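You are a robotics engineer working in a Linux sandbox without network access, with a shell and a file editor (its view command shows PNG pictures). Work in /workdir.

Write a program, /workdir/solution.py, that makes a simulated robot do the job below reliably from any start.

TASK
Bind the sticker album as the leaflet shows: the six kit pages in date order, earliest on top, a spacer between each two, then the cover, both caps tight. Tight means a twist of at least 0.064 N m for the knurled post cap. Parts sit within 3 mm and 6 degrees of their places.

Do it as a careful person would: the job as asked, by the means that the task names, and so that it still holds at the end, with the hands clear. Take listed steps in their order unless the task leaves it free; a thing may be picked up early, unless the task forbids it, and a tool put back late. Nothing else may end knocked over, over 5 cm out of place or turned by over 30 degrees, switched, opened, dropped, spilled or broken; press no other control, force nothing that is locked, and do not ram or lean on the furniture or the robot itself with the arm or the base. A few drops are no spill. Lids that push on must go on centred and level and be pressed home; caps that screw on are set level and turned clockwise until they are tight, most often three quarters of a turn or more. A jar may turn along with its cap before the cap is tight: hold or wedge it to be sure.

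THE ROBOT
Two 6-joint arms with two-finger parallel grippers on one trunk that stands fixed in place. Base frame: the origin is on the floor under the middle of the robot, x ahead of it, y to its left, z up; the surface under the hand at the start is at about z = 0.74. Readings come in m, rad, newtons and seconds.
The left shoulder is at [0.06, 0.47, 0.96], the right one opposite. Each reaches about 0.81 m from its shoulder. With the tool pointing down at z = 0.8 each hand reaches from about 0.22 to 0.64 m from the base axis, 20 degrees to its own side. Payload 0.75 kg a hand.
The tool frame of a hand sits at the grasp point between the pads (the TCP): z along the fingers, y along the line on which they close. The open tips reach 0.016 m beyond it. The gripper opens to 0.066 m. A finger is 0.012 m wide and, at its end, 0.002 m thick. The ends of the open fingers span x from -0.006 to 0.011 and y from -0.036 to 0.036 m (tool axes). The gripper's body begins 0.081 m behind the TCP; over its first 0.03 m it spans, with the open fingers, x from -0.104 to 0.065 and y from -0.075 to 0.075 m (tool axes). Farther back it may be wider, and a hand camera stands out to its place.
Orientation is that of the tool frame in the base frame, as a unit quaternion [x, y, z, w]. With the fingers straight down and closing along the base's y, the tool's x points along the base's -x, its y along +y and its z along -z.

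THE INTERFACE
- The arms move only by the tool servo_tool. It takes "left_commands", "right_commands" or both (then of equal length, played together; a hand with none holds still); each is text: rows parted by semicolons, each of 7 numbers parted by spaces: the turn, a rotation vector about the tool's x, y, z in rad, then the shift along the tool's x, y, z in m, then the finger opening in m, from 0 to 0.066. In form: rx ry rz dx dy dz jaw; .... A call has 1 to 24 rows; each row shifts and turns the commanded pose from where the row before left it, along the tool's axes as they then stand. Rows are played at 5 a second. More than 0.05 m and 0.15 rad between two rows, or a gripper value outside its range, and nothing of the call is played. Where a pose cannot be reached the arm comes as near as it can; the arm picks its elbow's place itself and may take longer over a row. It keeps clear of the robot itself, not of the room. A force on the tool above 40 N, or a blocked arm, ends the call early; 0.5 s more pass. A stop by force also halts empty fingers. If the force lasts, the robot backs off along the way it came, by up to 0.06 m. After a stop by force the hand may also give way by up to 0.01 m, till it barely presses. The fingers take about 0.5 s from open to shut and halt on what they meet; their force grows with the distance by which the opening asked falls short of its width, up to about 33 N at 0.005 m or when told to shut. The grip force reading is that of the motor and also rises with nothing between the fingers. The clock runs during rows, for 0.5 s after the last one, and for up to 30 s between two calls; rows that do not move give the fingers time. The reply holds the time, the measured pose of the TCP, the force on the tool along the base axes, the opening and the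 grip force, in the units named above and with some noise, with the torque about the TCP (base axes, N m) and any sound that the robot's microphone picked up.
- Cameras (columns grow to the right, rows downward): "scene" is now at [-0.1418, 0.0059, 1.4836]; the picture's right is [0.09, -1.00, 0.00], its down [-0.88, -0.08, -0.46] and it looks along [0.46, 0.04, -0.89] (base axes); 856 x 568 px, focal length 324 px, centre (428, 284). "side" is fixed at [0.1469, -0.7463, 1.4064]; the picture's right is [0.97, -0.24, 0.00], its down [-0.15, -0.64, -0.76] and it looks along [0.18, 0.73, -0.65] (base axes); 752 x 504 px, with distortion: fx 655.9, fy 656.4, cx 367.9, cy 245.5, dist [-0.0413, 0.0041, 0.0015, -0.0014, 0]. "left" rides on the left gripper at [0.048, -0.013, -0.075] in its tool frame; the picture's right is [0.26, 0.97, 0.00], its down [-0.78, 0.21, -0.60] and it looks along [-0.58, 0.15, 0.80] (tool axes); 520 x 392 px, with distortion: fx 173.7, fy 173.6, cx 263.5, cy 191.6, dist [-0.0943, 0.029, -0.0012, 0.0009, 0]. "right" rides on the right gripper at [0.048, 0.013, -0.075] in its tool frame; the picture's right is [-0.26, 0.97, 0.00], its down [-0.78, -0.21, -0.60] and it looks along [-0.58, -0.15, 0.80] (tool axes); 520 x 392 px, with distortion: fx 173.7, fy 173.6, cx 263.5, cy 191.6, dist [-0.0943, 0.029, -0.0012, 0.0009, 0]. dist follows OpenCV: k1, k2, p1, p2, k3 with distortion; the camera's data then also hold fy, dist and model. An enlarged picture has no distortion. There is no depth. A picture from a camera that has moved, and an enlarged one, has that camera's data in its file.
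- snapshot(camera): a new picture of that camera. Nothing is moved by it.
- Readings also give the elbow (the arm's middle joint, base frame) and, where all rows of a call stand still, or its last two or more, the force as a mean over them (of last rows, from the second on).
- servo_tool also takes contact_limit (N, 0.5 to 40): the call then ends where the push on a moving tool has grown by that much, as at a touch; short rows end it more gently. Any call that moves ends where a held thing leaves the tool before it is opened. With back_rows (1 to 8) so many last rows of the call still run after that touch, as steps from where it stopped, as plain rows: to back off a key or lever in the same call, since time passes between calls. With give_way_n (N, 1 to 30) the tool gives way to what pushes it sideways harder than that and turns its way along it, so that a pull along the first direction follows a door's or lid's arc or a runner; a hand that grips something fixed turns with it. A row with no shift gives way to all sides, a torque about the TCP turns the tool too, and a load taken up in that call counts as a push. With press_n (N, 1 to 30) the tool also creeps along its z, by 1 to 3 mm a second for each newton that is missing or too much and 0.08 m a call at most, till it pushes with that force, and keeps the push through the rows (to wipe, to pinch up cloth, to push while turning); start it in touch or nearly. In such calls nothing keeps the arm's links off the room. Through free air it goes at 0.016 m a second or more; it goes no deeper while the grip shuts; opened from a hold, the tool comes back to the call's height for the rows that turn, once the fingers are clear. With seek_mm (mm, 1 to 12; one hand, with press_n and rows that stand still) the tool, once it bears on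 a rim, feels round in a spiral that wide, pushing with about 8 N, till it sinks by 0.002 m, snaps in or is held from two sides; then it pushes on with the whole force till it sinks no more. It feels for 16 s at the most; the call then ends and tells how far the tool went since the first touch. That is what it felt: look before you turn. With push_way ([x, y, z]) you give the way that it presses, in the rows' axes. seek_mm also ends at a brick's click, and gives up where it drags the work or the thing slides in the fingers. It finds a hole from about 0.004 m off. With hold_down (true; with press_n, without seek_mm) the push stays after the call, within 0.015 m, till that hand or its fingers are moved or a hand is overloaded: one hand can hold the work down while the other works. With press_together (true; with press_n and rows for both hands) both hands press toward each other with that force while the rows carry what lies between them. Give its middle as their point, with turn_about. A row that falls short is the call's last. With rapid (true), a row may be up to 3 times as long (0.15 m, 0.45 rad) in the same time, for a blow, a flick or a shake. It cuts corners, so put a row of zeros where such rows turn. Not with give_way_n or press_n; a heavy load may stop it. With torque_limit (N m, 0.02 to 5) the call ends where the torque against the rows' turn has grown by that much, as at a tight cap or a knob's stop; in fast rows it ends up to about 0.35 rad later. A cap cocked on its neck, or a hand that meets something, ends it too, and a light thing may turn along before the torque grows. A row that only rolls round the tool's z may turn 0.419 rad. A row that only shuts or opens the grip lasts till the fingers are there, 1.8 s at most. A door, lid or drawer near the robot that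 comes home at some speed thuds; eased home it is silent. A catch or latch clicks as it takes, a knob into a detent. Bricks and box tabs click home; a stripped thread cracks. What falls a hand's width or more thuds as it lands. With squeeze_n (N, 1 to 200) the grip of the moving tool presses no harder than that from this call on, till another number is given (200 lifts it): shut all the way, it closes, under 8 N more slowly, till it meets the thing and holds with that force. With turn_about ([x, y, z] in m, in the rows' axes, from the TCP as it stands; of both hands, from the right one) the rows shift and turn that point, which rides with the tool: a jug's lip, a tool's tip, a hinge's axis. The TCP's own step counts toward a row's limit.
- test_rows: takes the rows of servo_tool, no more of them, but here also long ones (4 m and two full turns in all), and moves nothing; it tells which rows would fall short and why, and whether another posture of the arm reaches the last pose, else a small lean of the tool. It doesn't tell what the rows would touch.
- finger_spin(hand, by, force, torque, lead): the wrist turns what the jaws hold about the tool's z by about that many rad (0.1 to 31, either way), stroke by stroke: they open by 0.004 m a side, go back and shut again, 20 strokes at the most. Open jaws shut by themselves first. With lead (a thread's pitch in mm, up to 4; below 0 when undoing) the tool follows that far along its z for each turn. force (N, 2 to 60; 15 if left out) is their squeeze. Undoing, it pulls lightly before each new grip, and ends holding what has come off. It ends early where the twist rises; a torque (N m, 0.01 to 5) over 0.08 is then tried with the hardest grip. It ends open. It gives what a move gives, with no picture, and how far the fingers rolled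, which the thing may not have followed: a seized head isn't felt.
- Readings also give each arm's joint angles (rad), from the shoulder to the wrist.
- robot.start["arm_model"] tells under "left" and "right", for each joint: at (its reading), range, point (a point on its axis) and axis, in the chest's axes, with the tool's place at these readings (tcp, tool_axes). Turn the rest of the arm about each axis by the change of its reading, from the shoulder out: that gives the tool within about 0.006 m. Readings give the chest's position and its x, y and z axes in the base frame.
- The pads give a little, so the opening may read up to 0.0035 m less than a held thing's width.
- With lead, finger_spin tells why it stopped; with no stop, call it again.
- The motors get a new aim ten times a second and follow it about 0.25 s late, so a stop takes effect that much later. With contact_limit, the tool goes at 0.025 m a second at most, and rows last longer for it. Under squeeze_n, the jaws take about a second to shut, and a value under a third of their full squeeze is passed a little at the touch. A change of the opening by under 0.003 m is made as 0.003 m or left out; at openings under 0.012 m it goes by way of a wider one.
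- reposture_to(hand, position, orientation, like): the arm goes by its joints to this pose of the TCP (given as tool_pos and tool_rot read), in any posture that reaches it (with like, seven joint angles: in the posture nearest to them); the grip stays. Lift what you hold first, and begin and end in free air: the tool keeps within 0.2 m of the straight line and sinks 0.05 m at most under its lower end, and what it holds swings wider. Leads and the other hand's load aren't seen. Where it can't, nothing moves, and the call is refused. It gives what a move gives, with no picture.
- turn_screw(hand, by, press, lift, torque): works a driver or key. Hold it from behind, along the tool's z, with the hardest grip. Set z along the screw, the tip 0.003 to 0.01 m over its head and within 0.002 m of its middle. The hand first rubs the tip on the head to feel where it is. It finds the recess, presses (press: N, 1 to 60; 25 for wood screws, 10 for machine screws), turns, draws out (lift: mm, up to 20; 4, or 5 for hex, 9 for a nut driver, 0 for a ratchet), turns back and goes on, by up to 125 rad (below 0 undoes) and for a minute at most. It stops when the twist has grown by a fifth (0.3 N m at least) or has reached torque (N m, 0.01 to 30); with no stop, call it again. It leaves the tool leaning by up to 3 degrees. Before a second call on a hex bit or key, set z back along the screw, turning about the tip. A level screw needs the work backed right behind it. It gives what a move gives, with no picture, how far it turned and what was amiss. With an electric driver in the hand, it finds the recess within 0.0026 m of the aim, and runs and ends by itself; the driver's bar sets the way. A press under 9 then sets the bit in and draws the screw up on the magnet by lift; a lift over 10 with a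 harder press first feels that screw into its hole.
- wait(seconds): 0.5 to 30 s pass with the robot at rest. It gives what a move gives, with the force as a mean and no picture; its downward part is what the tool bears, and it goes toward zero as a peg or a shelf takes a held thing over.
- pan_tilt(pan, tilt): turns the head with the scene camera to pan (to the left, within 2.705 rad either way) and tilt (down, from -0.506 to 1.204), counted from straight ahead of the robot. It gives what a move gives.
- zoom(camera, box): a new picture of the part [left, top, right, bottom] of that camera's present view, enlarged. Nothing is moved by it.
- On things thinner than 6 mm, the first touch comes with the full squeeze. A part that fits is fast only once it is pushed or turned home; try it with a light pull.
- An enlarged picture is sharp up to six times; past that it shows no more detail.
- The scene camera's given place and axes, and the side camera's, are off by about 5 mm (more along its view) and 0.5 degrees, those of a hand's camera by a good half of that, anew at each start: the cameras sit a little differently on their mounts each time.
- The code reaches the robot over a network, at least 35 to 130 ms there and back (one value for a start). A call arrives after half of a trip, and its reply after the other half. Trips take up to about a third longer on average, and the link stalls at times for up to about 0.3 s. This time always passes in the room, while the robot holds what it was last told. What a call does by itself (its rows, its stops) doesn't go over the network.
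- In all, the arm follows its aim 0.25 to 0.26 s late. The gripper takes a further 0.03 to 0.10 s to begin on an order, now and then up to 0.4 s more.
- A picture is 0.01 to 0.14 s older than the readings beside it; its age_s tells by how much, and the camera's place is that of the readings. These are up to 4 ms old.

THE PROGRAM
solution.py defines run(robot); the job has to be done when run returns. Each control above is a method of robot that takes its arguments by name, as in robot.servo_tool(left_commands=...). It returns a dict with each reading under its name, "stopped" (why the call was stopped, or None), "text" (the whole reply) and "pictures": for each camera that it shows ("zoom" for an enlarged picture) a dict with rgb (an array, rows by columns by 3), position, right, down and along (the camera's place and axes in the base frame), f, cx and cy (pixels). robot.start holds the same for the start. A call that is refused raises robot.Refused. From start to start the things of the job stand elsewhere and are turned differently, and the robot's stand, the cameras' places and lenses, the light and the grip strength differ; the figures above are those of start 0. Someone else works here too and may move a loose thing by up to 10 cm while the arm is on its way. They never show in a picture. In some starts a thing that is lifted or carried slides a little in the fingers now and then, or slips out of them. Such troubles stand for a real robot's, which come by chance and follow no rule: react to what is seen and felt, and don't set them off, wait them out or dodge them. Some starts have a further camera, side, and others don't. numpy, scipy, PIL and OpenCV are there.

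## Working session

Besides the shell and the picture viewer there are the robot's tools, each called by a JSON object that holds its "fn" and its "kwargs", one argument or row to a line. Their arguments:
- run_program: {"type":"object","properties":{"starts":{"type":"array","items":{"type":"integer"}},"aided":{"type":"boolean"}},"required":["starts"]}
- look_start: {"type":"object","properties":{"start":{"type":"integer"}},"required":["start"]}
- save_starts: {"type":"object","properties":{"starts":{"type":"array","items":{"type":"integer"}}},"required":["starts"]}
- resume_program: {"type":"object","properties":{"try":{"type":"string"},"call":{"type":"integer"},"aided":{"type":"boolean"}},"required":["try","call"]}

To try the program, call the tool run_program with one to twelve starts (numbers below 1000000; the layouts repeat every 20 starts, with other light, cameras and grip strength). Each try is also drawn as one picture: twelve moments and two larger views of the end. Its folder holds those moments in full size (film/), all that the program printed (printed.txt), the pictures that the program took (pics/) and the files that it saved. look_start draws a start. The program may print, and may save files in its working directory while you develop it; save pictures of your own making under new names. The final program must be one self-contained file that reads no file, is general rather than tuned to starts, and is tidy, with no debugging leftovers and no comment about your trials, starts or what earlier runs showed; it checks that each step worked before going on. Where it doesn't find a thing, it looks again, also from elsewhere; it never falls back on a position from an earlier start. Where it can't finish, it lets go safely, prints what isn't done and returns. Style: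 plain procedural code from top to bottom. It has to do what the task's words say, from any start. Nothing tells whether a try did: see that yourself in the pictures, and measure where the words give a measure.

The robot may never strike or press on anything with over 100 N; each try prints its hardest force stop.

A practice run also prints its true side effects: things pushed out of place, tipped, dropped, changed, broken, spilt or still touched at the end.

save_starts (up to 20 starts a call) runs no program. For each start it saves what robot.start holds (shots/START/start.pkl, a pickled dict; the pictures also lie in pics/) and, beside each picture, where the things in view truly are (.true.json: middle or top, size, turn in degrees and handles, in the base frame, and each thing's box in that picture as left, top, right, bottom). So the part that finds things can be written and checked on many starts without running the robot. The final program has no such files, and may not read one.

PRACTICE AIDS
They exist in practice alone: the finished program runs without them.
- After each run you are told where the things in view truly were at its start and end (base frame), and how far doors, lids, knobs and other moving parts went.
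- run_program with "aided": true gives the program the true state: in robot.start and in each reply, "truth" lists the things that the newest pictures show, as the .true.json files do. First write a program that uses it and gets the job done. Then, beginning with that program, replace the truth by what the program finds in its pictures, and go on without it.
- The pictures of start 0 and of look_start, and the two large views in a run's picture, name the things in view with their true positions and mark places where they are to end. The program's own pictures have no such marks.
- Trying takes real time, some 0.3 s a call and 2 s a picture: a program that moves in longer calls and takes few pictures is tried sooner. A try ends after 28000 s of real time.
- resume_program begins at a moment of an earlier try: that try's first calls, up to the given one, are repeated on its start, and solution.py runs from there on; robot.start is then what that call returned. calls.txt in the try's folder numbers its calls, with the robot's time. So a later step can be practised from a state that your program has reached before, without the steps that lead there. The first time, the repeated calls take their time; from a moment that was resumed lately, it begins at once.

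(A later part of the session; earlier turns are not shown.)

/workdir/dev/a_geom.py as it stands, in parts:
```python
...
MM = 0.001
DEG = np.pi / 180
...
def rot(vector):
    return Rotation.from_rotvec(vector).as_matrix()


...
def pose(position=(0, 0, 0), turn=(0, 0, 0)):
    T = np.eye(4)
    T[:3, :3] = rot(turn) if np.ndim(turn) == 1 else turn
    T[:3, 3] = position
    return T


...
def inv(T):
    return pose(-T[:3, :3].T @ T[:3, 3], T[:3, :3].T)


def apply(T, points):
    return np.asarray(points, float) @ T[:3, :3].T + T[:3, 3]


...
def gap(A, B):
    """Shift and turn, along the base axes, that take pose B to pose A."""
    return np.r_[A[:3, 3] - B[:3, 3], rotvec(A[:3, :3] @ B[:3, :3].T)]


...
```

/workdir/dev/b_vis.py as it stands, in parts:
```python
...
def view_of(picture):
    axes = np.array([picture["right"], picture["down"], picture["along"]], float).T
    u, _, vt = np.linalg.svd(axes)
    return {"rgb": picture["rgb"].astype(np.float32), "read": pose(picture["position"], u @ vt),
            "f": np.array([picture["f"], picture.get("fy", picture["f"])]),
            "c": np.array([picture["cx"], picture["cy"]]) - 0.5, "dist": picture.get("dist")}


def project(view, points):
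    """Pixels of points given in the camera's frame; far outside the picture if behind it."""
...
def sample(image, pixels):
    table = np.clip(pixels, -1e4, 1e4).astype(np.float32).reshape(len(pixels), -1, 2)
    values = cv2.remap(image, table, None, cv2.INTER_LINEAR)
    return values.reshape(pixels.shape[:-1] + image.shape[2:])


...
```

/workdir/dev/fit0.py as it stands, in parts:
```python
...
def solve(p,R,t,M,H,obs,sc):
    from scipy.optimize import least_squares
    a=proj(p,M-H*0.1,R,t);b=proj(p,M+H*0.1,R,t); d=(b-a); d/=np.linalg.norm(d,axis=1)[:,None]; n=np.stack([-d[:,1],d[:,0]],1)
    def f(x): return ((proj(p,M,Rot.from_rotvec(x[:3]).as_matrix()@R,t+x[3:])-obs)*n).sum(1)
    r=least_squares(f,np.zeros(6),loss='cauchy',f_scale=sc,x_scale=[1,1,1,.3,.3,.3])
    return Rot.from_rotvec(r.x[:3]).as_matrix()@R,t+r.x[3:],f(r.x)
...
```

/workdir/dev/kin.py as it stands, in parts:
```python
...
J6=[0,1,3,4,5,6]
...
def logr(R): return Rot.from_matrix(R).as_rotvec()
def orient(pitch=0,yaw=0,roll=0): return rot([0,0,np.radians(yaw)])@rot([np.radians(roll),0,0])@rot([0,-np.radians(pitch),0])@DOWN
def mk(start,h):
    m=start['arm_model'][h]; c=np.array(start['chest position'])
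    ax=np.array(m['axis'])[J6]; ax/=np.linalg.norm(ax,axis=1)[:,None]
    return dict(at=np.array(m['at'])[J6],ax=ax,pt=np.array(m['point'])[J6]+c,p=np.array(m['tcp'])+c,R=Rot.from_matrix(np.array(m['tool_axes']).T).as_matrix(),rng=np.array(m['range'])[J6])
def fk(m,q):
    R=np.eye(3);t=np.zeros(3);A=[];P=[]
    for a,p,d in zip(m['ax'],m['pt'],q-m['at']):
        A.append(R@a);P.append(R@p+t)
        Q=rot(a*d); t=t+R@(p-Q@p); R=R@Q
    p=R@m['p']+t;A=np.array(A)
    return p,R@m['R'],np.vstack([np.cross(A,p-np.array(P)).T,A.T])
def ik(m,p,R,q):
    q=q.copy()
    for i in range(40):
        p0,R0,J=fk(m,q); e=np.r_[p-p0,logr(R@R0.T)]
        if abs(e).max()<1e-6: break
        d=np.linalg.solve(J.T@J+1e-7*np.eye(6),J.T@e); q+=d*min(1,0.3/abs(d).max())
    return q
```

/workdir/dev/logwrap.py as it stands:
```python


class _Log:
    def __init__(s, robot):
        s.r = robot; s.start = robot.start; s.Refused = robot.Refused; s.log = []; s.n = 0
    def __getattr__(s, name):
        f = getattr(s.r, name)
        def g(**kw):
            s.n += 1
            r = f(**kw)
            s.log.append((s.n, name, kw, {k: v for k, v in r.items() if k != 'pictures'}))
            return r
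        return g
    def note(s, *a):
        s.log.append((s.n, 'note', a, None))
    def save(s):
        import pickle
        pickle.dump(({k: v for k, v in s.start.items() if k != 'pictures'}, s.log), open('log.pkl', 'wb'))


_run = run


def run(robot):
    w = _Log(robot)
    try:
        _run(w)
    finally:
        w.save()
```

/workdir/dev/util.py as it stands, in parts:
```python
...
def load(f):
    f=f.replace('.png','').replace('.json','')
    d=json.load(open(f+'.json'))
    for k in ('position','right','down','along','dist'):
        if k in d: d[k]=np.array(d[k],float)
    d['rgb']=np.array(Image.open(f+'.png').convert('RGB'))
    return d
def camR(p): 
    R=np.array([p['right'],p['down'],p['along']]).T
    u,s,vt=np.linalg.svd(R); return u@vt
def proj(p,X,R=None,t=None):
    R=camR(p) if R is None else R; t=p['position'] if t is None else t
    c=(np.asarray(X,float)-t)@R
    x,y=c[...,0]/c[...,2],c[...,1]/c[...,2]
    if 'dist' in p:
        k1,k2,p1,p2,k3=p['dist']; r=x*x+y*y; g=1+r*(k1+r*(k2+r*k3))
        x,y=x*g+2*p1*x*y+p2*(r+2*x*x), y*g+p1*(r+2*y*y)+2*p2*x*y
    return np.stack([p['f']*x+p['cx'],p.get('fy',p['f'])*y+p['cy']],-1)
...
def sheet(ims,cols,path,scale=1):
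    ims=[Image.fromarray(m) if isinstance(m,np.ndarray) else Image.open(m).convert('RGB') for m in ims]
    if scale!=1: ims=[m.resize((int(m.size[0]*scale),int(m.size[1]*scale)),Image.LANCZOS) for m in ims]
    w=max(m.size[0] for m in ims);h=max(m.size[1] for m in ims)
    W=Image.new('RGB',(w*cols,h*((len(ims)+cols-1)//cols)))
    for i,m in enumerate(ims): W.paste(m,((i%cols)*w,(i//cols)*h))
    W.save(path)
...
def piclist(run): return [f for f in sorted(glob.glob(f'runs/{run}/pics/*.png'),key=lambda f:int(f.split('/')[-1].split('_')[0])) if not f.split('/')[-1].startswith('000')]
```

```bash
cd /workdir; python3 dev/an2.py 005_start5 | awk 'NR%4==0'; cat > dev/an3.py <<'E'
import sys,pickle; sys.path.insert(0,'dev')
import kin
exec(open('dev/a_geom.py').read())
from scipy.optimize import least_squares
np.set_printoptions(linewidth=200,suppress=True,precision=2)
for run in sys.argv[1:]:
    s,L=pickle.load(open(f'runs/{run}/log.pkl','rb'))
    D=pickle.load(open(f'tmp/{run}.pkl','rb'))[11:]
    m=kin.mk(s,'right')
    mount=inv(D[0][3])@D[0][1]
    rows=[];ys=[]
    for q,read,c,tool,_ in D:
        p,R,J=kin.fk(m,q)
        y=gap(c@inv(mount),read@inv(mount))
        def sk(v): return np.cross(np.eye(3),v)
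        Mt=np.block([[R,np.zeros((3,3))],[np.zeros((3,3)),R]])
        Bs=np.block([[np.eye(3),-sk(p-[.06,-.47,.91])],[np.zeros((3,3)),np.eye(3)]])
        pw=p-R[:,2]*0.1
        tau=-(J[2]+np.cross(J[3:].T,pw-p)[:,2])
        rows.append((J,Mt,Bs,J*tau));ys.append(y)
    w=np.array([1,1,1,.2,.2,.2])[:,None]
    for name,idx in (('mount',[1]),('joint',[0]),('joint+mount',[0,1]),('j+m+base',[0,1,2]),('j+m+sag',[0,1,3]),('all',[0,1,2,3])):
        A=np.vstack([np.hstack([r[i] for i in idx])*w for r in rows]);y=np.concatenate([v*w[:,0] for v in ys])
        pri=np.concatenate([{0:[.02]*6,1:[.003]*3+[.006]*3,2:[.003]*3+[.005]*3,3:[.05]*6}[i] for i in idx])
        x=np.linalg.solve(A.T@A/2e-4**2+np.diag(1/pri**2),A.T@y/2e-4**2)
        res=(y-A@x).reshape(-1,6)/w[:,0]
        print(run,name,res[:,:3].std(0)*1e3,res[:,3:].std(0)/DEG,(x*1e3).round(1))
E
python3 dev/an3.py 005_start0 005_start5
```

```text
15 0.79 coarse [-1.7 -1.2 -0.3  0.2 -0.5  0.2] [(150, 145), (21, 19), (87, 23)] sd 0.08 0.05 ERR [-1.73  3.32  0.3  -2.27 -0.4   4.99] 1.1
27 0.78 coarse [-0.7 -0.4  0.  -0.  -0.2 -0.1] [(121, 119), (20, 16), (73, 24)] sd 0.08 0.05 ERR [-1.8   3.47  0.07 -2.33 -0.34  4.99] 1.2
39 0.78 coarse [-0.8 -0.6 -0.2  0.1 -0.3 -0. ] [(129, 126), (20, 16), (74, 26)] sd 0.08 0.05 ERR [-1.39  2.97  0.35 -2.3  -0.29  4.97] 1.3
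97 0.86 coarse [ 1.6 -0.1 -0.2 -0.1  0.3  0.1] [(228, 157), (38, 28), (212, 125)] sd 0.10 0.04 ERR [-1.08  1.37  0.4  -0.69 -0.16  5.34] 1.2
105 0.77 coarse [ 0.7  0.5 -1.5 -0.6 -0.  -0.4] [(309, 144), (40, 18), (269, 178)] sd 0.07 0.02 ERR [-1.1   2.03  0.34 -1.07 -0.25  5.42] 1.4
113 0.86 coarse [ 0.8 -0.5 -0.1  0.1  0.1  0.2] [(116, 116), (20, 16), (47, 21)] sd 0.11 0.07 ERR [-2.26  3.9  -1.27 -2.91 -0.2   4.97] 1.0
121 0.76 coarse [-1.1  1.7  1.  -0.2  0.1 -0.3] [(265, 224), (40, 30), (135, 70)] sd 0.08 0.03 ERR [-0.97  4.42  1.28 -2.95 -0.29  4.65] 1.4
129 0.80 coarse [-0.4 -1.1  0.6  0.2  0.   0.2] [(138, 134), (20, 19), (82, 30)] sd 0.12 0.07 ERR [-1.79  2.74  0.03 -2.16 -0.44  4.82] 1.3
137 0.81 coarse [-0.1 -0.3  0.2  0.1  0.   0. ] [(146, 136), (20, 15), (77, 40)] sd 0.08 0.05 ERR [-1.54  4.37  0.   -2.61 -0.11  5.05] 1.2
005_start0 mount [0.4  0.39 0.3 ] [0.09 0.1  0.05] [ 2.7 -1.2 -0.7 -2.4 -4.7 31.1]
005_start0 joint [0.84 0.75 0.77] [0.05 0.07 0.05] [ 4.  -6.8 12.9 -5.4 -7.  40.1]
005_start0 joint+mount [0.2  0.17 0.24] [0.03 0.05 0.02] [ 2.3  1.5 -1.8 -4.4 -4.8 33.2  3.2 -2.9 -0.6  1.9 -0.1  3. ]
005_start0 j+m+base [0.16 0.12 0.08] [0.02 0.04 0.02] [ 0.9  6.9 -4.3 -4.6 -6.9 32.4  2.9 -2.8  0.5  2.6  2.2  2.9 -1.6 -0.4  1.3  1.4 -3.3  0.1]
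005_start0 j+m+sag [0.17 0.18 0.2 ] [0.03 0.05 0.02] [  2.5  -2.8   0.6  -4.5  -5.7  33.6   3.3  -3.   -0.3   3.    0.9   3.    0.    7.3  -7.  -24.3  -3.6  -0.1]
005_start0 all [0.16 0.12 0.07] [0.02 0.04 0.02] [ 0.9  6.7 -3.5 -4.8 -6.7 32.3  2.9 -2.8  0.6  2.5  2.1  2.9 -1.6 -0.3  1.2  1.6 -3.4  0.1  0.   1.1 -3.1  9.3  6.  -0. ]
005_start5 mount [0.32 0.97 0.55] [0.3  0.24 0.23] [  1.3   2.9  -0.8   0.7  -7.3 -95.9]
005_start5 joint [0.89 0.41 0.49] [0.06 0.12 0.11] [ 10.6   1.9  -1.2 -14.7   0.1 -76.1]
005_start5 joint+mount [0.27 0.21 0.25] [0.06 0.09 0.06] [  5.9  -0.3   1.4 -22.8   0.4 -68.6   2.1   2.6  -0.2  -3.6   6.5  -6.2]
005_start5 j+m+base [0.22 0.19 0.17] [0.04 0.09 0.05] [  6.7  -0.5   4.2 -22.4  -1.5 -67.3   2.8   1.6   0.3  -3.    3.8  -6.1   1.5   1.    1.7   0.5   1.6   0.4]
005_start5 j+m+sag [0.25 0.22 0.25] [0.06 0.09 0.05] [  6.   -2.7   1.  -23.   -0.6 -68.1   2.3   2.5   0.   -2.4   7.7  -6.1   0.    3.6   3.1 -27.8 -22.5  -0.2]
005_start5 all [0.21 0.2  0.16] [0.04 0.08 0.05] [  7.   -0.2   2.1 -21.6  -2.2 -67.3   2.7   1.5   0.4  -2.5   3.5  -6.1   1.7   1.1   1.9   0.4   1.5   0.4   0.   -1.8  11.8  -8.8  20.2  -0.1]
```

```bash
cd /workdir
cat > dev/exp2.py <<'E'
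def run(robot):
    s=robot.start
    rng=np.random.default_rng(1)
    M={h:mk(s,h) for h in('left','right')}
    cmd={h:(np.array(s[h+'_tool_pos']),Rot.from_quat(s[h+'_tool_rot']).as_matrix()) for h in M}
    def play(h,poses,jaw=0.066,**kw):
        rows=[]
        for p,R in poses:
            p0,R0=cmd[h]; rows.append(list(logr(R0.T@R))+list(R0.T@(p-p0))+[jaw]); cmd[h]=(p,R)
        return robot.servo_tool(**{h+'_commands':';'.join(' '.join('%.7f'%v for v in x) for x in rows)},**kw)
    def move(h,p,R,step=0.03):
        p0,R0=cmd[h]; p=np.array(p,float); w=logr(R0.T@R)
        n=max(1,int(np.ceil(max(np.linalg.norm(p-p0)/step,np.linalg.norm(w)/0.12))))
        return play(h,[(p0+(p-p0)*i/n,R0@rot(w*i/n)) for i in range(1,n+1)])
    move('left',[0.25,0.5,1.0],orient())
    h='right';m=M[h]
    p,R=np.array([0.45,-0.08,0.84]),orient(25)
    move(h,p,R)
    q0=ik(m,p,R,m['at'])
    sg=np.array([1,1,-1,1,1,1.]); db=np.array([4,44,22,10,10,10])*1e-3
    for name,seq in (('1row',[(.5,1),(1,1),(1,1),(0,0)]),('3row',[(.5,1),(1,1),(1,1),(.66,0),(.33,0),(0,0)]),('slow',[(.5,1),(1,1),(1,1)]+[(k/8,0) for k in range(7,-1,-1)]),
                     ('big',[(1,1),(2,1),(2,1),(1,0),(0,0)]),('dither',[(.5,1),(1,1),(-.6,0),(.4,1),(-.3,0),(.15,1),(-.1,0),(0,.5)]),('noback',[(0,0)])):
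        E=[];X=[]
        for i in range(12):
            q=q0+rng.normal(size=6)*0.01
            r=play(h,[fk(m,q-sg*(0.025*a+db*b))[:2] for a,b in seq])
            E.append(np.array(r[h+'_joint angles'])[J6]-q); X.append(np.array(r[h+'_tool_pos'])-cmd[h][0])
            if i%4==0:
                r2=robot.wait(seconds=1); print('    creep',((np.array(r2[h+'_tool_pos'])-r[h+'_tool_pos'])*1e3).round(1))
        print(name,'mean',(np.mean(E,0)*1e3).round(1),'sd',(np.std(E,0)*1e3).round(1),'xyz',(np.mean(X,0)*1e3).round(1),(np.std(X,0)*1e3).round(2))
E
cat dev/kin.py dev/exp2.py dev/logwrap.py > solution.py
```

```text
(no output)
```

{"fn": "run_program", "kwargs": {
  "starts": [0,7]
}}

```text
start 0: the program ran to its end; ended at 160 s after 92 calls; force stops 0; side effects: none; picture: runs/006_start0/film.png
truly, at the start (base frame, m): green winter kit page middle [0.441, 0.2, 0.759], turned -90.0 degrees; spacer strip middle [0.29, 0.28, 0.758], turned -90.0 degrees; purple moon kit page middle [0.441, -0.24, 0.759], turned -90.0 degrees; spacer strip middle [0.29, 0.19, 0.758], turned -90.0 degrees; orange pumpkin kit page middle [0.441, 0.024, 0.759], turned -90.0 degrees; spacer strip middle [0.29, 0.1, 0.758], turned -90.0 degrees; brown acorn kit page middle [0.441, 0.288, 0.759], turned -90.0 degrees; spacer strip middle [0.29, -0.23, 0.758], turned -90.0 degrees; blue school kit page middle [0.441, -0.328, 0.759], turned -90.0 degrees; spacer strip middle [0.29, -0.32, 0.758], turned -90.0 degrees; red apple kit page middle [0.441, 0.112, 0.759], turned -90.0 degrees; album front cover middle [0.447, -0.152, 0.757], turned -90.0 degrees; knurled post cap middle [0.285, -0.029, 0.756], turned 90.0 degrees; knurled post cap middle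 [0.285, -0.099, 0.756], turned 90.0 degrees; album back cover middle [0.44, -0.064, 0.769], turned -90.0 degrees; album board middle [0.39, -0.02, 0.748], turned -90.0 degrees
truly, at the end (base frame, m): green winter kit page middle [0.441, 0.2, 0.759], turned -90.0 degrees; spacer strip middle [0.29, 0.28, 0.758], turned -90.0 degrees; purple moon kit page middle [0.441, -0.24, 0.759], turned -90.0 degrees; spacer strip middle [0.29, 0.19, 0.758], turned -90.0 degrees; orange pumpkin kit page middle [0.441, 0.024, 0.759], turned -90.0 degrees; spacer strip middle [0.29, 0.1, 0.758], turned -90.0 degrees; brown acorn kit page middle [0.441, 0.288, 0.759], turned -90.0 degrees; spacer strip middle [0.29, -0.23, 0.758], turned -90.0 degrees; blue school kit page middle [0.441, -0.328, 0.759], turned -90.0 degrees; spacer strip middle [0.29, -0.32, 0.758], turned -90.0 degrees; red apple kit page middle [0.441, 0.112, 0.759], turned -90.0 degrees; album front cover middle [0.447, -0.152, 0.757], turned -90.0 degrees; knurled post cap middle [0.285, -0.029, 0.756], turned 90.0 degrees; knurled post cap middle [0.285, -0.099, 0.756], turned 90.0 degrees; album back cover middle [0.44, -0.064, 0.769], turned -90.0 degrees; album board middle [0.39, -0.02, 0.748], turned -90.0 degrees
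    creep [-0.1  0.8 -0.5]
    creep [-0.3  0.9 -0.7]
    creep [-0.2  0.5 -0.4]
1row mean [ -2.5 -12.4   5.3  -3.   -3.   -4.4] sd [1.9 2.7 4.1 3.1 2.7 3.3] xyz [ 1.5 -0.8  5.5] [0.94 0.46 0.83]
    creep [-0.4  0.8  0.3]
    creep [0.  0.3 0.1]
    creep [-0.1  0.4 -0.2]
3row mean [ -2.9 -14.8   8.9  -1.9  -3.5  -4.5] sd [1.4 2.4 3.8 3.6 2.6 3.6] xyz [ 1.  -1.3  5.7] [0.46 0.35 0.38]
    creep [-0.1  0.3  0.1]
    creep [0.  0.3 0. ]
    creep [0.1 0.4 0.1]
slow mean [ -4.2 -10.4   0.5   3.8   2.1  -7.4] sd [1.9 2.2 3.6 3.8 4.1 3.4] xyz [ 1.8 -1.1  5.2] [0.53 0.52 0.47]
    creep [0.1 0.4 0. ]
    creep [-0.5  0.7  0. ]
    creep [-0.1  0.3 -0.1]
big mean [ -4.9 -13.2   6.2   1.9  -1.7  -9.4] sd [2.3 2.1 3.4 2.9 2.6 3.4] xyz [ 1.6 -1.8  5.4] [0.84 0.66 0.55]
    creep [ 0.   0.  -0.1]
    creep [0. 0. 0.]
    creep [-0.1  0.  -0.1]
dither mean [ -3.2 -21.    6.8   3.4  -0.6  -9.6] sd [1.6 2.8 4.1 2.1 2.2 3. ] xyz [-0.1  0.3  0.1] [0.94 0.76 0.78]
    creep [ 0.1  0.6 -0.2]
    creep [ 0.1 -0.5 -0.2]
    creep [0.1 1.2 1.1]
noback mean [-3.2  2.3 -6.6  8.3  3.8 -7.4] sd [ 2.9 10.2  4.9  3.3  6.   4.5] xyz [ 1.2 -0.1  0.1] [1.4  2.51 5.23]

start 7: the program ran to its end; ended at 165 s after 92 calls; force stops 0; side effects: none; picture: runs/006_start7/film.png
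truly, at the start (base frame, m): green winter kit page middle [0.441, 0.2, 0.759], turned -90.0 degrees; spacer strip middle [0.29, 0.28, 0.758], turned -90.0 degrees; purple moon kit page middle [0.441, -0.24, 0.759], turned -90.0 degrees; spacer strip middle [0.29, 0.19, 0.758], turned -90.0 degrees; orange pumpkin kit page middle [0.441, 0.024, 0.759], turned -90.0 degrees; spacer strip middle [0.29, 0.1, 0.758], turned -90.0 degrees; brown acorn kit page middle [0.441, 0.288, 0.759], turned -90.0 degrees; spacer strip middle [0.29, -0.23, 0.758], turned -90.0 degrees; blue school kit page middle [0.441, -0.328, 0.759], turned -90.0 degrees; spacer strip middle [0.29, -0.32, 0.758], turned -90.0 degrees; red apple kit page middle [0.441, 0.112, 0.759], turned -90.0 degrees; album front cover middle [0.447, -0.152, 0.757], turned -90.0 degrees; knurled post cap middle [0.285, -0.029, 0.756], turned 90.0 degrees; knurled post cap middle [0.284, -0.089, 0.756], turned 75.0 degrees; album back cover middle [0.44, -0.064, 0.769], turned -90.0 degrees; album board middle [0.39, -0.02, 0.748], turned -90.0 degrees
truly, at the end (base frame, m): green winter kit page middle [0.441, 0.2, 0.759], turned -90.0 degrees; spacer strip middle [0.29, 0.28, 0.758], turned -90.0 degrees; purple moon kit page middle [0.441, -0.24, 0.759], turned -90.0 degrees; spacer strip middle [0.29, 0.19, 0.758], turned -90.0 degrees; orange pumpkin kit page middle [0.441, 0.024, 0.759], turned -90.0 degrees; spacer strip middle [0.29, 0.1, 0.758], turned -90.0 degrees; brown acorn kit page middle [0.441, 0.288, 0.759], turned -90.0 degrees; spacer strip middle [0.29, -0.23, 0.758], turned -90.0 degrees; blue school kit page middle [0.441, -0.328, 0.759], turned -90.0 degrees; spacer strip middle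 [0.29, -0.32, 0.758], turned -90.0 degrees; red apple kit page middle [0.441, 0.112, 0.759], turned -90.0 degrees; album front cover middle [0.447, -0.152, 0.757], turned -90.0 degrees; knurled post cap middle [0.285, -0.029, 0.756], turned 90.0 degrees; knurled post cap middle [0.284, -0.089, 0.756], turned 75.0 degrees; album back cover middle [0.44, -0.064, 0.769], turned -90.0 degrees; album board middle [0.39, -0.02, 0.748], turned -90.0 degrees
    creep [-0.2  0.6 -0.7]
    creep [ 0.1  0.7 -0.5]
    creep [-0.5  0.3 -1. ]
1row mean [ -3.4 -12.9  10.   -1.7  -4.   -3.5] sd [1.1 1.9 3.  2.9 2.8 2.9] xyz [ 0.6 -1.9  4.2] [0.4  0.41 0.52]
    creep [0.  0.4 0. ]
    creep [0.  0.4 0. ]
    creep [-0.2  0.7  0.1]
3row mean [ -3.5 -11.2   7.3  -0.8  -1.7  -5.3] sd [1.3 2.  2.7 3.6 3.1 3.9] xyz [ 0.7 -1.7  3.9] [0.28 0.28 0.53]
    creep [ 0.   0.3 -0.1]
    creep [-0.1  0.2 -0.1]
    creep [0.2 0.4 0.2]
slow mean [-3.8 -9.1  2.7  1.7  1.6 -4.4] sd [1.  1.7 3.6 3.8 4.8 3.6] xyz [ 1.3 -1.6  3.9] [0.42 0.3  0.37]
    creep [-0.2  0.5 -0.2]
    creep [ 0.   0.7 -0.2]
    creep [-0.1  0.5  0. ]
big mean [-4.5 -9.5  3.8  2.   0.3 -9.1] sd [1.4 1.1 3.  3.1 3.7 4.1] xyz [ 1.2 -1.7  3.9] [0.27 0.23 0.4 ]
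    creep [0.2 0.1 0.2]
    creep [0.1 0.  0. ]
    creep [0.1 0.  0. ]
dither mean [ -2.9 -18.2   4.3   4.4   4.2 -10.2] sd [1.1 1.  2.4 1.9 2.5 2.2] xyz [-0.6  0.  -0.8] [0.32 0.5  0.43]
    creep [0.  0.7 0. ]
    creep [ 0.  -0.4 -0.3]
    creep [0.2 0.9 1.2]
noback mean [-1.3  3.8 -8.8  7.5  7.9 -6.6] sd [ 2.2 10.1  6.7  3.2  3.6  4.3] xyz [ 0.5  0.4 -0.1] [1.41 2.39 5.14]
```

```bash
cd /workdir
cat > dev/exp3.py <<'E'
def run(robot):
    s=robot.start
    M={h:mk(s,h) for h in('left','right')}
    cmd={h:(np.array(s[h+'_tool_pos']),Rot.from_quat(s[h+'_tool_rot']).as_matrix()) for h in M}
    def play(h,poses,jaw=0.066,**kw):
        rows=[]
        for p,R in poses:
            p0,R0=cmd[h]; rows.append(list(logr(R0.T@R))+list(R0.T@(p-p0))+[jaw]); cmd[h]=(p,R)
        return robot.servo_tool(**{h+'_commands':';'.join(' '.join('%.7f'%v for v in x) for x in rows)},**kw)
    def move(h,p,R,step=0.03,jaw=0.066):
        p0,R0=cmd[h]; p=np.array(p,float); w=logr(R0.T@R)
        n=max(3,int(np.ceil(max(np.linalg.norm(p-p0)/step,np.linalg.norm(w)/0.12))))
        return play(h,[(p0+(p-p0)*i/n,R0@rot(w*i/n)) for i in range(1,n+1)],jaw)
    move('left',[0.25,0.5,1.0],orient())
    h='right'
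    move(h,[0.40,-0.50,0.86],orient(0))
    for jaw in (0.066,0.056,0.016,0.0):
        r=move(h,[0.40,-0.50,0.86],orient(0),jaw=jaw); print(r['right_gripper_width'],r['right_grip_force'])
        robot.zoom(camera=h,box=[190,100,360,228])
    r=move(h,[0.40,-0.38,0.87],orient(0),jaw=0.03)
    def look(X,k=6,cam='side'):
        p=s['pictures'][cam]; c=np.array([p['right'],p['down'],p['along']])@(np.array(X)-p['position'])
        u=p['f']*c[0]/c[2]+p['cx'];v=p['f']*c[1]/c[2]+p['cy']
        H,W=p['rgb'].shape[:2]; w=W/k/2/1.15;h=H/k/2/1.15
        robot.zoom(camera=cam,box=[int(u-w),int(v-h),int(u+w),int(v+h)])
    r=move(h,[0.40,-0.10,0.88],orient(0,0,-45),jaw=0.03); look(r['right_tool_pos'])
    r=move(h,[0.40,-0.10,0.88],orient(-45,90),jaw=0.03); look(r['right_tool_pos'])
E
cat dev/kin.py dev/exp3.py dev/logwrap.py > solution.py
```

```text
(no output)
```

{"fn": "run_program", "kwargs": {
  "starts": [0]
}}

```text
start 0: the program ran to its end; ended at 20 s after 15 calls; force stops 0; side effects: none; picture: runs/007_start0/film.png
truly, at the start (base frame, m): green winter kit page middle [0.441, 0.2, 0.759], turned -90.0 degrees; spacer strip middle [0.29, 0.28, 0.758], turned -90.0 degrees; purple moon kit page middle [0.441, -0.24, 0.759], turned -90.0 degrees; spacer strip middle [0.29, 0.19, 0.758], turned -90.0 degrees; orange pumpkin kit page middle [0.441, 0.024, 0.759], turned -90.0 degrees; spacer strip middle [0.29, 0.1, 0.758], turned -90.0 degrees; brown acorn kit page middle [0.441, 0.288, 0.759], turned -90.0 degrees; spacer strip middle [0.29, -0.23, 0.758], turned -90.0 degrees; blue school kit page middle [0.441, -0.328, 0.759], turned -90.0 degrees; spacer strip middle [0.29, -0.32, 0.758], turned -90.0 degrees; red apple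 kit page middle [0.441, 0.112, 0.759], turned -90.0 degrees; album front cover middle [0.447, -0.152, 0.757], turned -90.0 degrees; knurled post cap middle [0.285, -0.029, 0.756], turned 90.0 degrees; knurled post cap middle [0.285, -0.099, 0.756], turned 90.0 degrees; album back cover middle [0.44, -0.064, 0.769], turned -90.0 degrees; album board middle [0.39, -0.02, 0.748], turned -90.0 degrees
truly, at the end (base frame, m): green winter kit page middle [0.441, 0.2, 0.759], turned -90.0 degrees; spacer strip middle [0.29, 0.28, 0.758], turned -90.0 degrees; purple moon kit page middle [0.441, -0.24, 0.759], turned -90.0 degrees; spacer strip middle [0.29, 0.19, 0.758], turned -90.0 degrees; orange pumpkin kit page middle [0.441, 0.024, 0.759], turned -90.0 degrees; spacer strip middle [0.29, 0.1, 0.758], turned -90.0 degrees; brown acorn kit page middle [0.441, 0.288, 0.759], turned -90.0 degrees; spacer strip middle [0.29, -0.23, 0.758], turned -90.0 degrees; blue school kit page middle [0.441, -0.328, 0.759], turned -90.0 degrees; spacer strip middle [0.29, -0.32, 0.758], turned -90.0 degrees; red apple kit page middle [0.441, 0.112, 0.759], turned -90.0 degrees; album front cover middle [0.447, -0.152, 0.757], turned -90.0 degrees; knurled post cap middle [0.285, -0.029, 0.756], turned 90.0 degrees; knurled post cap middle [0.285, -0.099, 0.756], turned 90.0 degrees; album back cover middle [0.44, -0.064, 0.769], turned -90.0 degrees; album board middle [0.39, -0.02, 0.748], turned -90.0 degrees
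0.0659 0.0
0.0562 0.0
0.016 0.1
0.0 26.0
```

```bash
cd /workdir; python3 -c "
import sys; sys.path.insert(0,'dev')
from util import *
fs=piclist('007_start0')
ims=[(255*(load(f)['rgb']/255.)**0.6).astype(np.uint8) for f in fs]
sheet([cv2.resize(m,(600,int(600*m.shape[0]/m.shape[1]))) for m in ims],3,'tmp/a.png')
"
```

```text
(no output)
```

View /workdir/tmp/a.png

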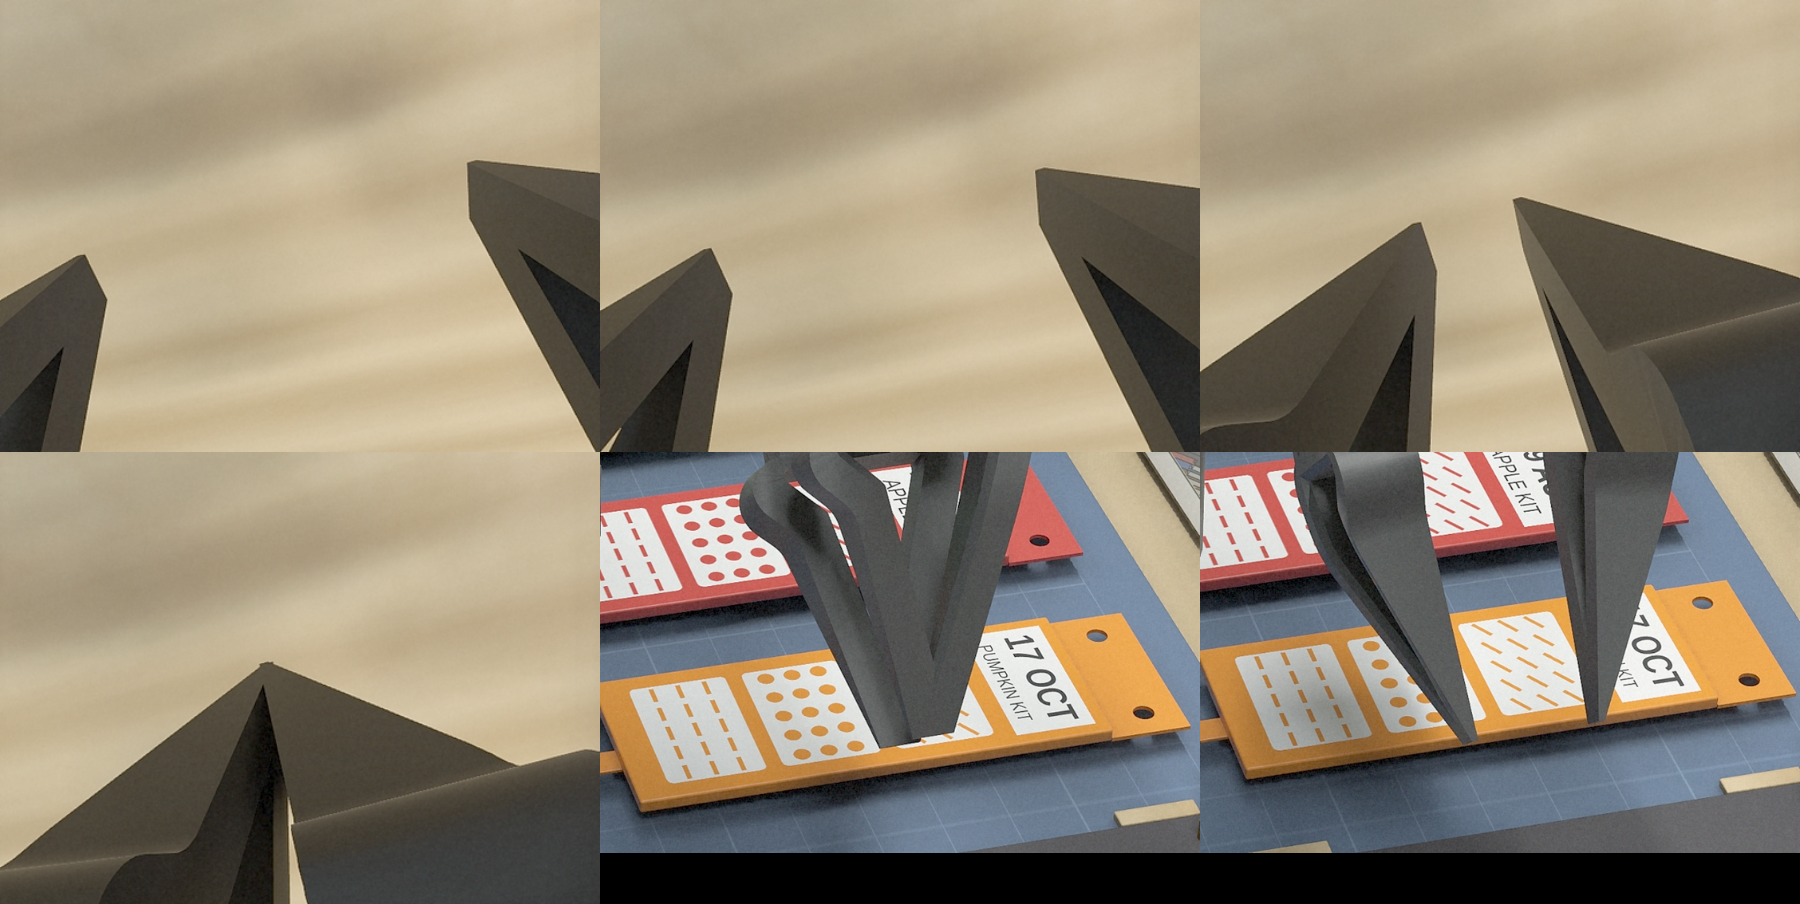

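```bash
cd /workdir; cat > dev/an4.py <<'E'
import sys,pickle; sys.path.insert(0,'dev')
import util
exec(open('dev/a_geom.py').read()+open('dev/b_vis.py').read())
from scipy.optimize import least_squares
np.set_printoptions(linewidth=200,suppress=True,precision=2)
s,L=pickle.load(open('runs/007_start0/log.pkl','rb'))
fs=util.piclist('007_start0')[:3]
r=L[2][3]; tool=pose(r['right_tool_pos'],Rotation.from_quat(r['right_tool_rot']).as_matrix())
V=[view_of(util.load(f)) for f in fs]
mount=inv(tool)@V[0]['read']; print(mount*1000)
jaws=[65.9,56.2,16.0]
k=520/600
# hand-picked rough lines (600 px scale): tip edge, far inner edge, near outer edge; for -y and +y fingers
rough=[{-1:[((85,254),(107,298)),((107,298),(82,450)),((79,255),(0,300))],1:[((468,163),(470,218)),((470,218),(598,448)),((477,160),(599,173))]},
       {-1:[((111,248),(132,293)),((132,293),(110,450)),((105,249),(0,311))],1:[((436,170),(439,225)),((439,225),(560,450)),((445,167),(599,188))]},
       {-1:[((221,222),(237,270)),((237,270),(230,450)),((215,224),(0,372))],1:[((314,200),(323,246)),((323,246),(396,450)),((322,198),(599,277))]}]
obs=[]
for v,jaw,R in zip(V,jaws,rough):
    g=v['rgb'].mean(2)
    for sg,ls in R.items():
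        for j,(a,b) in enumerate(ls):
            a=np.array(a)*k;b=np.array(b)*k; d=(b-a)/np.linalg.norm(b-a);n=np.array([-d[1],d[0]])
            u=np.arange(-5,5.01,.25); P=a+(b-a)*np.linspace(.15,.85,12)[:,None]
            pr=sample(g,P[:,None]+n*u[:,None]); gr=abs(gaussian_filter1d(pr,4,axis=1,order=1,mode='nearest'))
            P=P+n*u[gr.argmax(1)][:,None]
            obs.append((v,jaw,sg,j,P))
def lines(x,jaw,sg):
    w,th,ax,ay,bx,by=x[3:9]
    A=np.array([w,sg*jaw/2,0]);B=np.array([-w,sg*jaw/2,0]);A2=A+[0,sg*th,0]
    return [(A,B),(B,B+np.array([-ax,sg*ay,-1])*20),(A2,A2+np.array([bx,sg*by,-1])*20)]
def f(x):
    out=[]
    for v,jaw,sg,j,P in obs:
        T=inv(mount)@pose((x[:3]+[0,0,16])*MM,x[9:12]*DEG)
        a,b=project(v,apply(T,np.array(lines(x,jaw,sg)[j])*MM)); d=(b-a)/np.linalg.norm(b-a)
        out.append((P-a)@[-d[1],d[0]])
    return np.r_[np.concatenate(out),x[9:12]/0.3]
r=least_squares(f,[0,0,0,5,1.5,.2,0,.3,.3,0,0,0],loss='soft_l1',f_scale=.5)
print(r.x,np.std(r.fun)); print(np.sqrt(np.diag(np.linalg.inv(r.jac.T@r.jac)))*.5); print(r.x[5:9].round(4).tolist())
for h in('left','right'):
    d=pickle.load(open('shots/0/start.pkl','rb')); t=pose(d[h+'_tool_pos'],Rotation.from_quat(d[h+'_tool_rot']).as_matrix()); print((inv(t)@view_of(d['pictures'][h])['read'])[:3]*1000)
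E
python3 dev/an4.py
```

```text
[[-255.29 -776.29 -576.37   48.35]
 [ 966.86 -204.18 -153.25   12.78]
 [   1.28 -596.4   802.69  -73.6 ]
 [   0.      0.      0.   1000.  ]]
[ 0.92  2.75  0.95  5.07  1.6   0.35  0.1   0.2   0.45 -0.03 -0.    0.12] 0.8843185333056305
[0.08 0.01 0.06 0.08 0.31 0.01 0.   0.01 0.01 0.06 0.15 0.05]
[0.3512, 0.0981, 0.1968, 0.4482]
[[ 257.57 -776.06 -575.67   49.12]
 [ 966.26  207.72  152.3   -13.1 ]
 [   1.38 -595.47  803.38  -74.12]]
[[-255.4  -776.07 -576.61   48.46]
 [ 966.83 -204.2  -153.41   12.76]
 [   1.31 -596.67  802.49  -73.65]]
```

```bash
cd /workdir
cat > dev/an5.py <<'E'
import sys; sys.path.insert(0,'dev')
from util import *
np.set_printoptions(suppress=True,precision=3)
R,t=pickle.load(open('tmp/scenecam.pkl','rb'))
a=load('runs/004_start0/pics/004_zoom'); b=load('runs/002_start0/pics/002_zoom')
def ray(p,uv,R=None,t=None):
    R=camR(p) if R is None else R; t=p['position'] if t is None else t
    return t,R@np.array([(uv[0]-p['cx'])/p['f'],(uv[1]-p['cy'])/p['f'],1])
def tri(*rs):
    A=0;B=0
    for o,d in rs:
        d=d/np.linalg.norm(d);M=np.eye(3)-np.outer(d,d);A=A+M;B=B+M@o
    return np.linalg.solve(A,B)
tb=b['position']+[-0.0018,0.0066,0]
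print('top left',tri(ray(a,(110,50),R,t),ray(b,(1333-856,14),None,tb)))
print('top right',tri(ray(a,(787,85),R,t),ray(b,(1602-856,228),None,tb)))
print('bottom left',tri(ray(a,(117,533),R,t),ray(b,(1170-856,244),None,tb)))
o,d=ray(b,(1338-856,498),None,tb); print('bottom right',o+d*(0.743-o[2])/d[2])
a=load('runs/002_start0/pics/000_scene'); b=load('runs/002_start0/pics/000_side')
im=a['rgb'].copy(); im2=b['rgb'].copy()
for z,c in ((0.83,(255,0,0)),(0.80,(0,255,0))):
    for x in (0.14,0.16,0.18,0.2):
        X=np.c_[np.full(60,x),np.linspace(-.62,.62,60),np.full(60,z)]
        for u in proj(a,X,R,t).astype(int): cv2.circle(im,tuple(u),1,c,-1)
        for u in proj(b,X,None,tb).astype(int): cv2.circle(im2,tuple(u),1,c,-1)
sheet([(255*(m/255.)**0.7).astype(np.uint8) for m in (im,im2)],2,'tmp/a.png')
E
python3 dev/an5.py
```

```text
top left [0.73  0.187 1.001]
top right [ 0.724 -0.234  1.004]
bottom left [0.581 0.188 0.738]
bottom right [ 0.576 -0.23   0.743]
```

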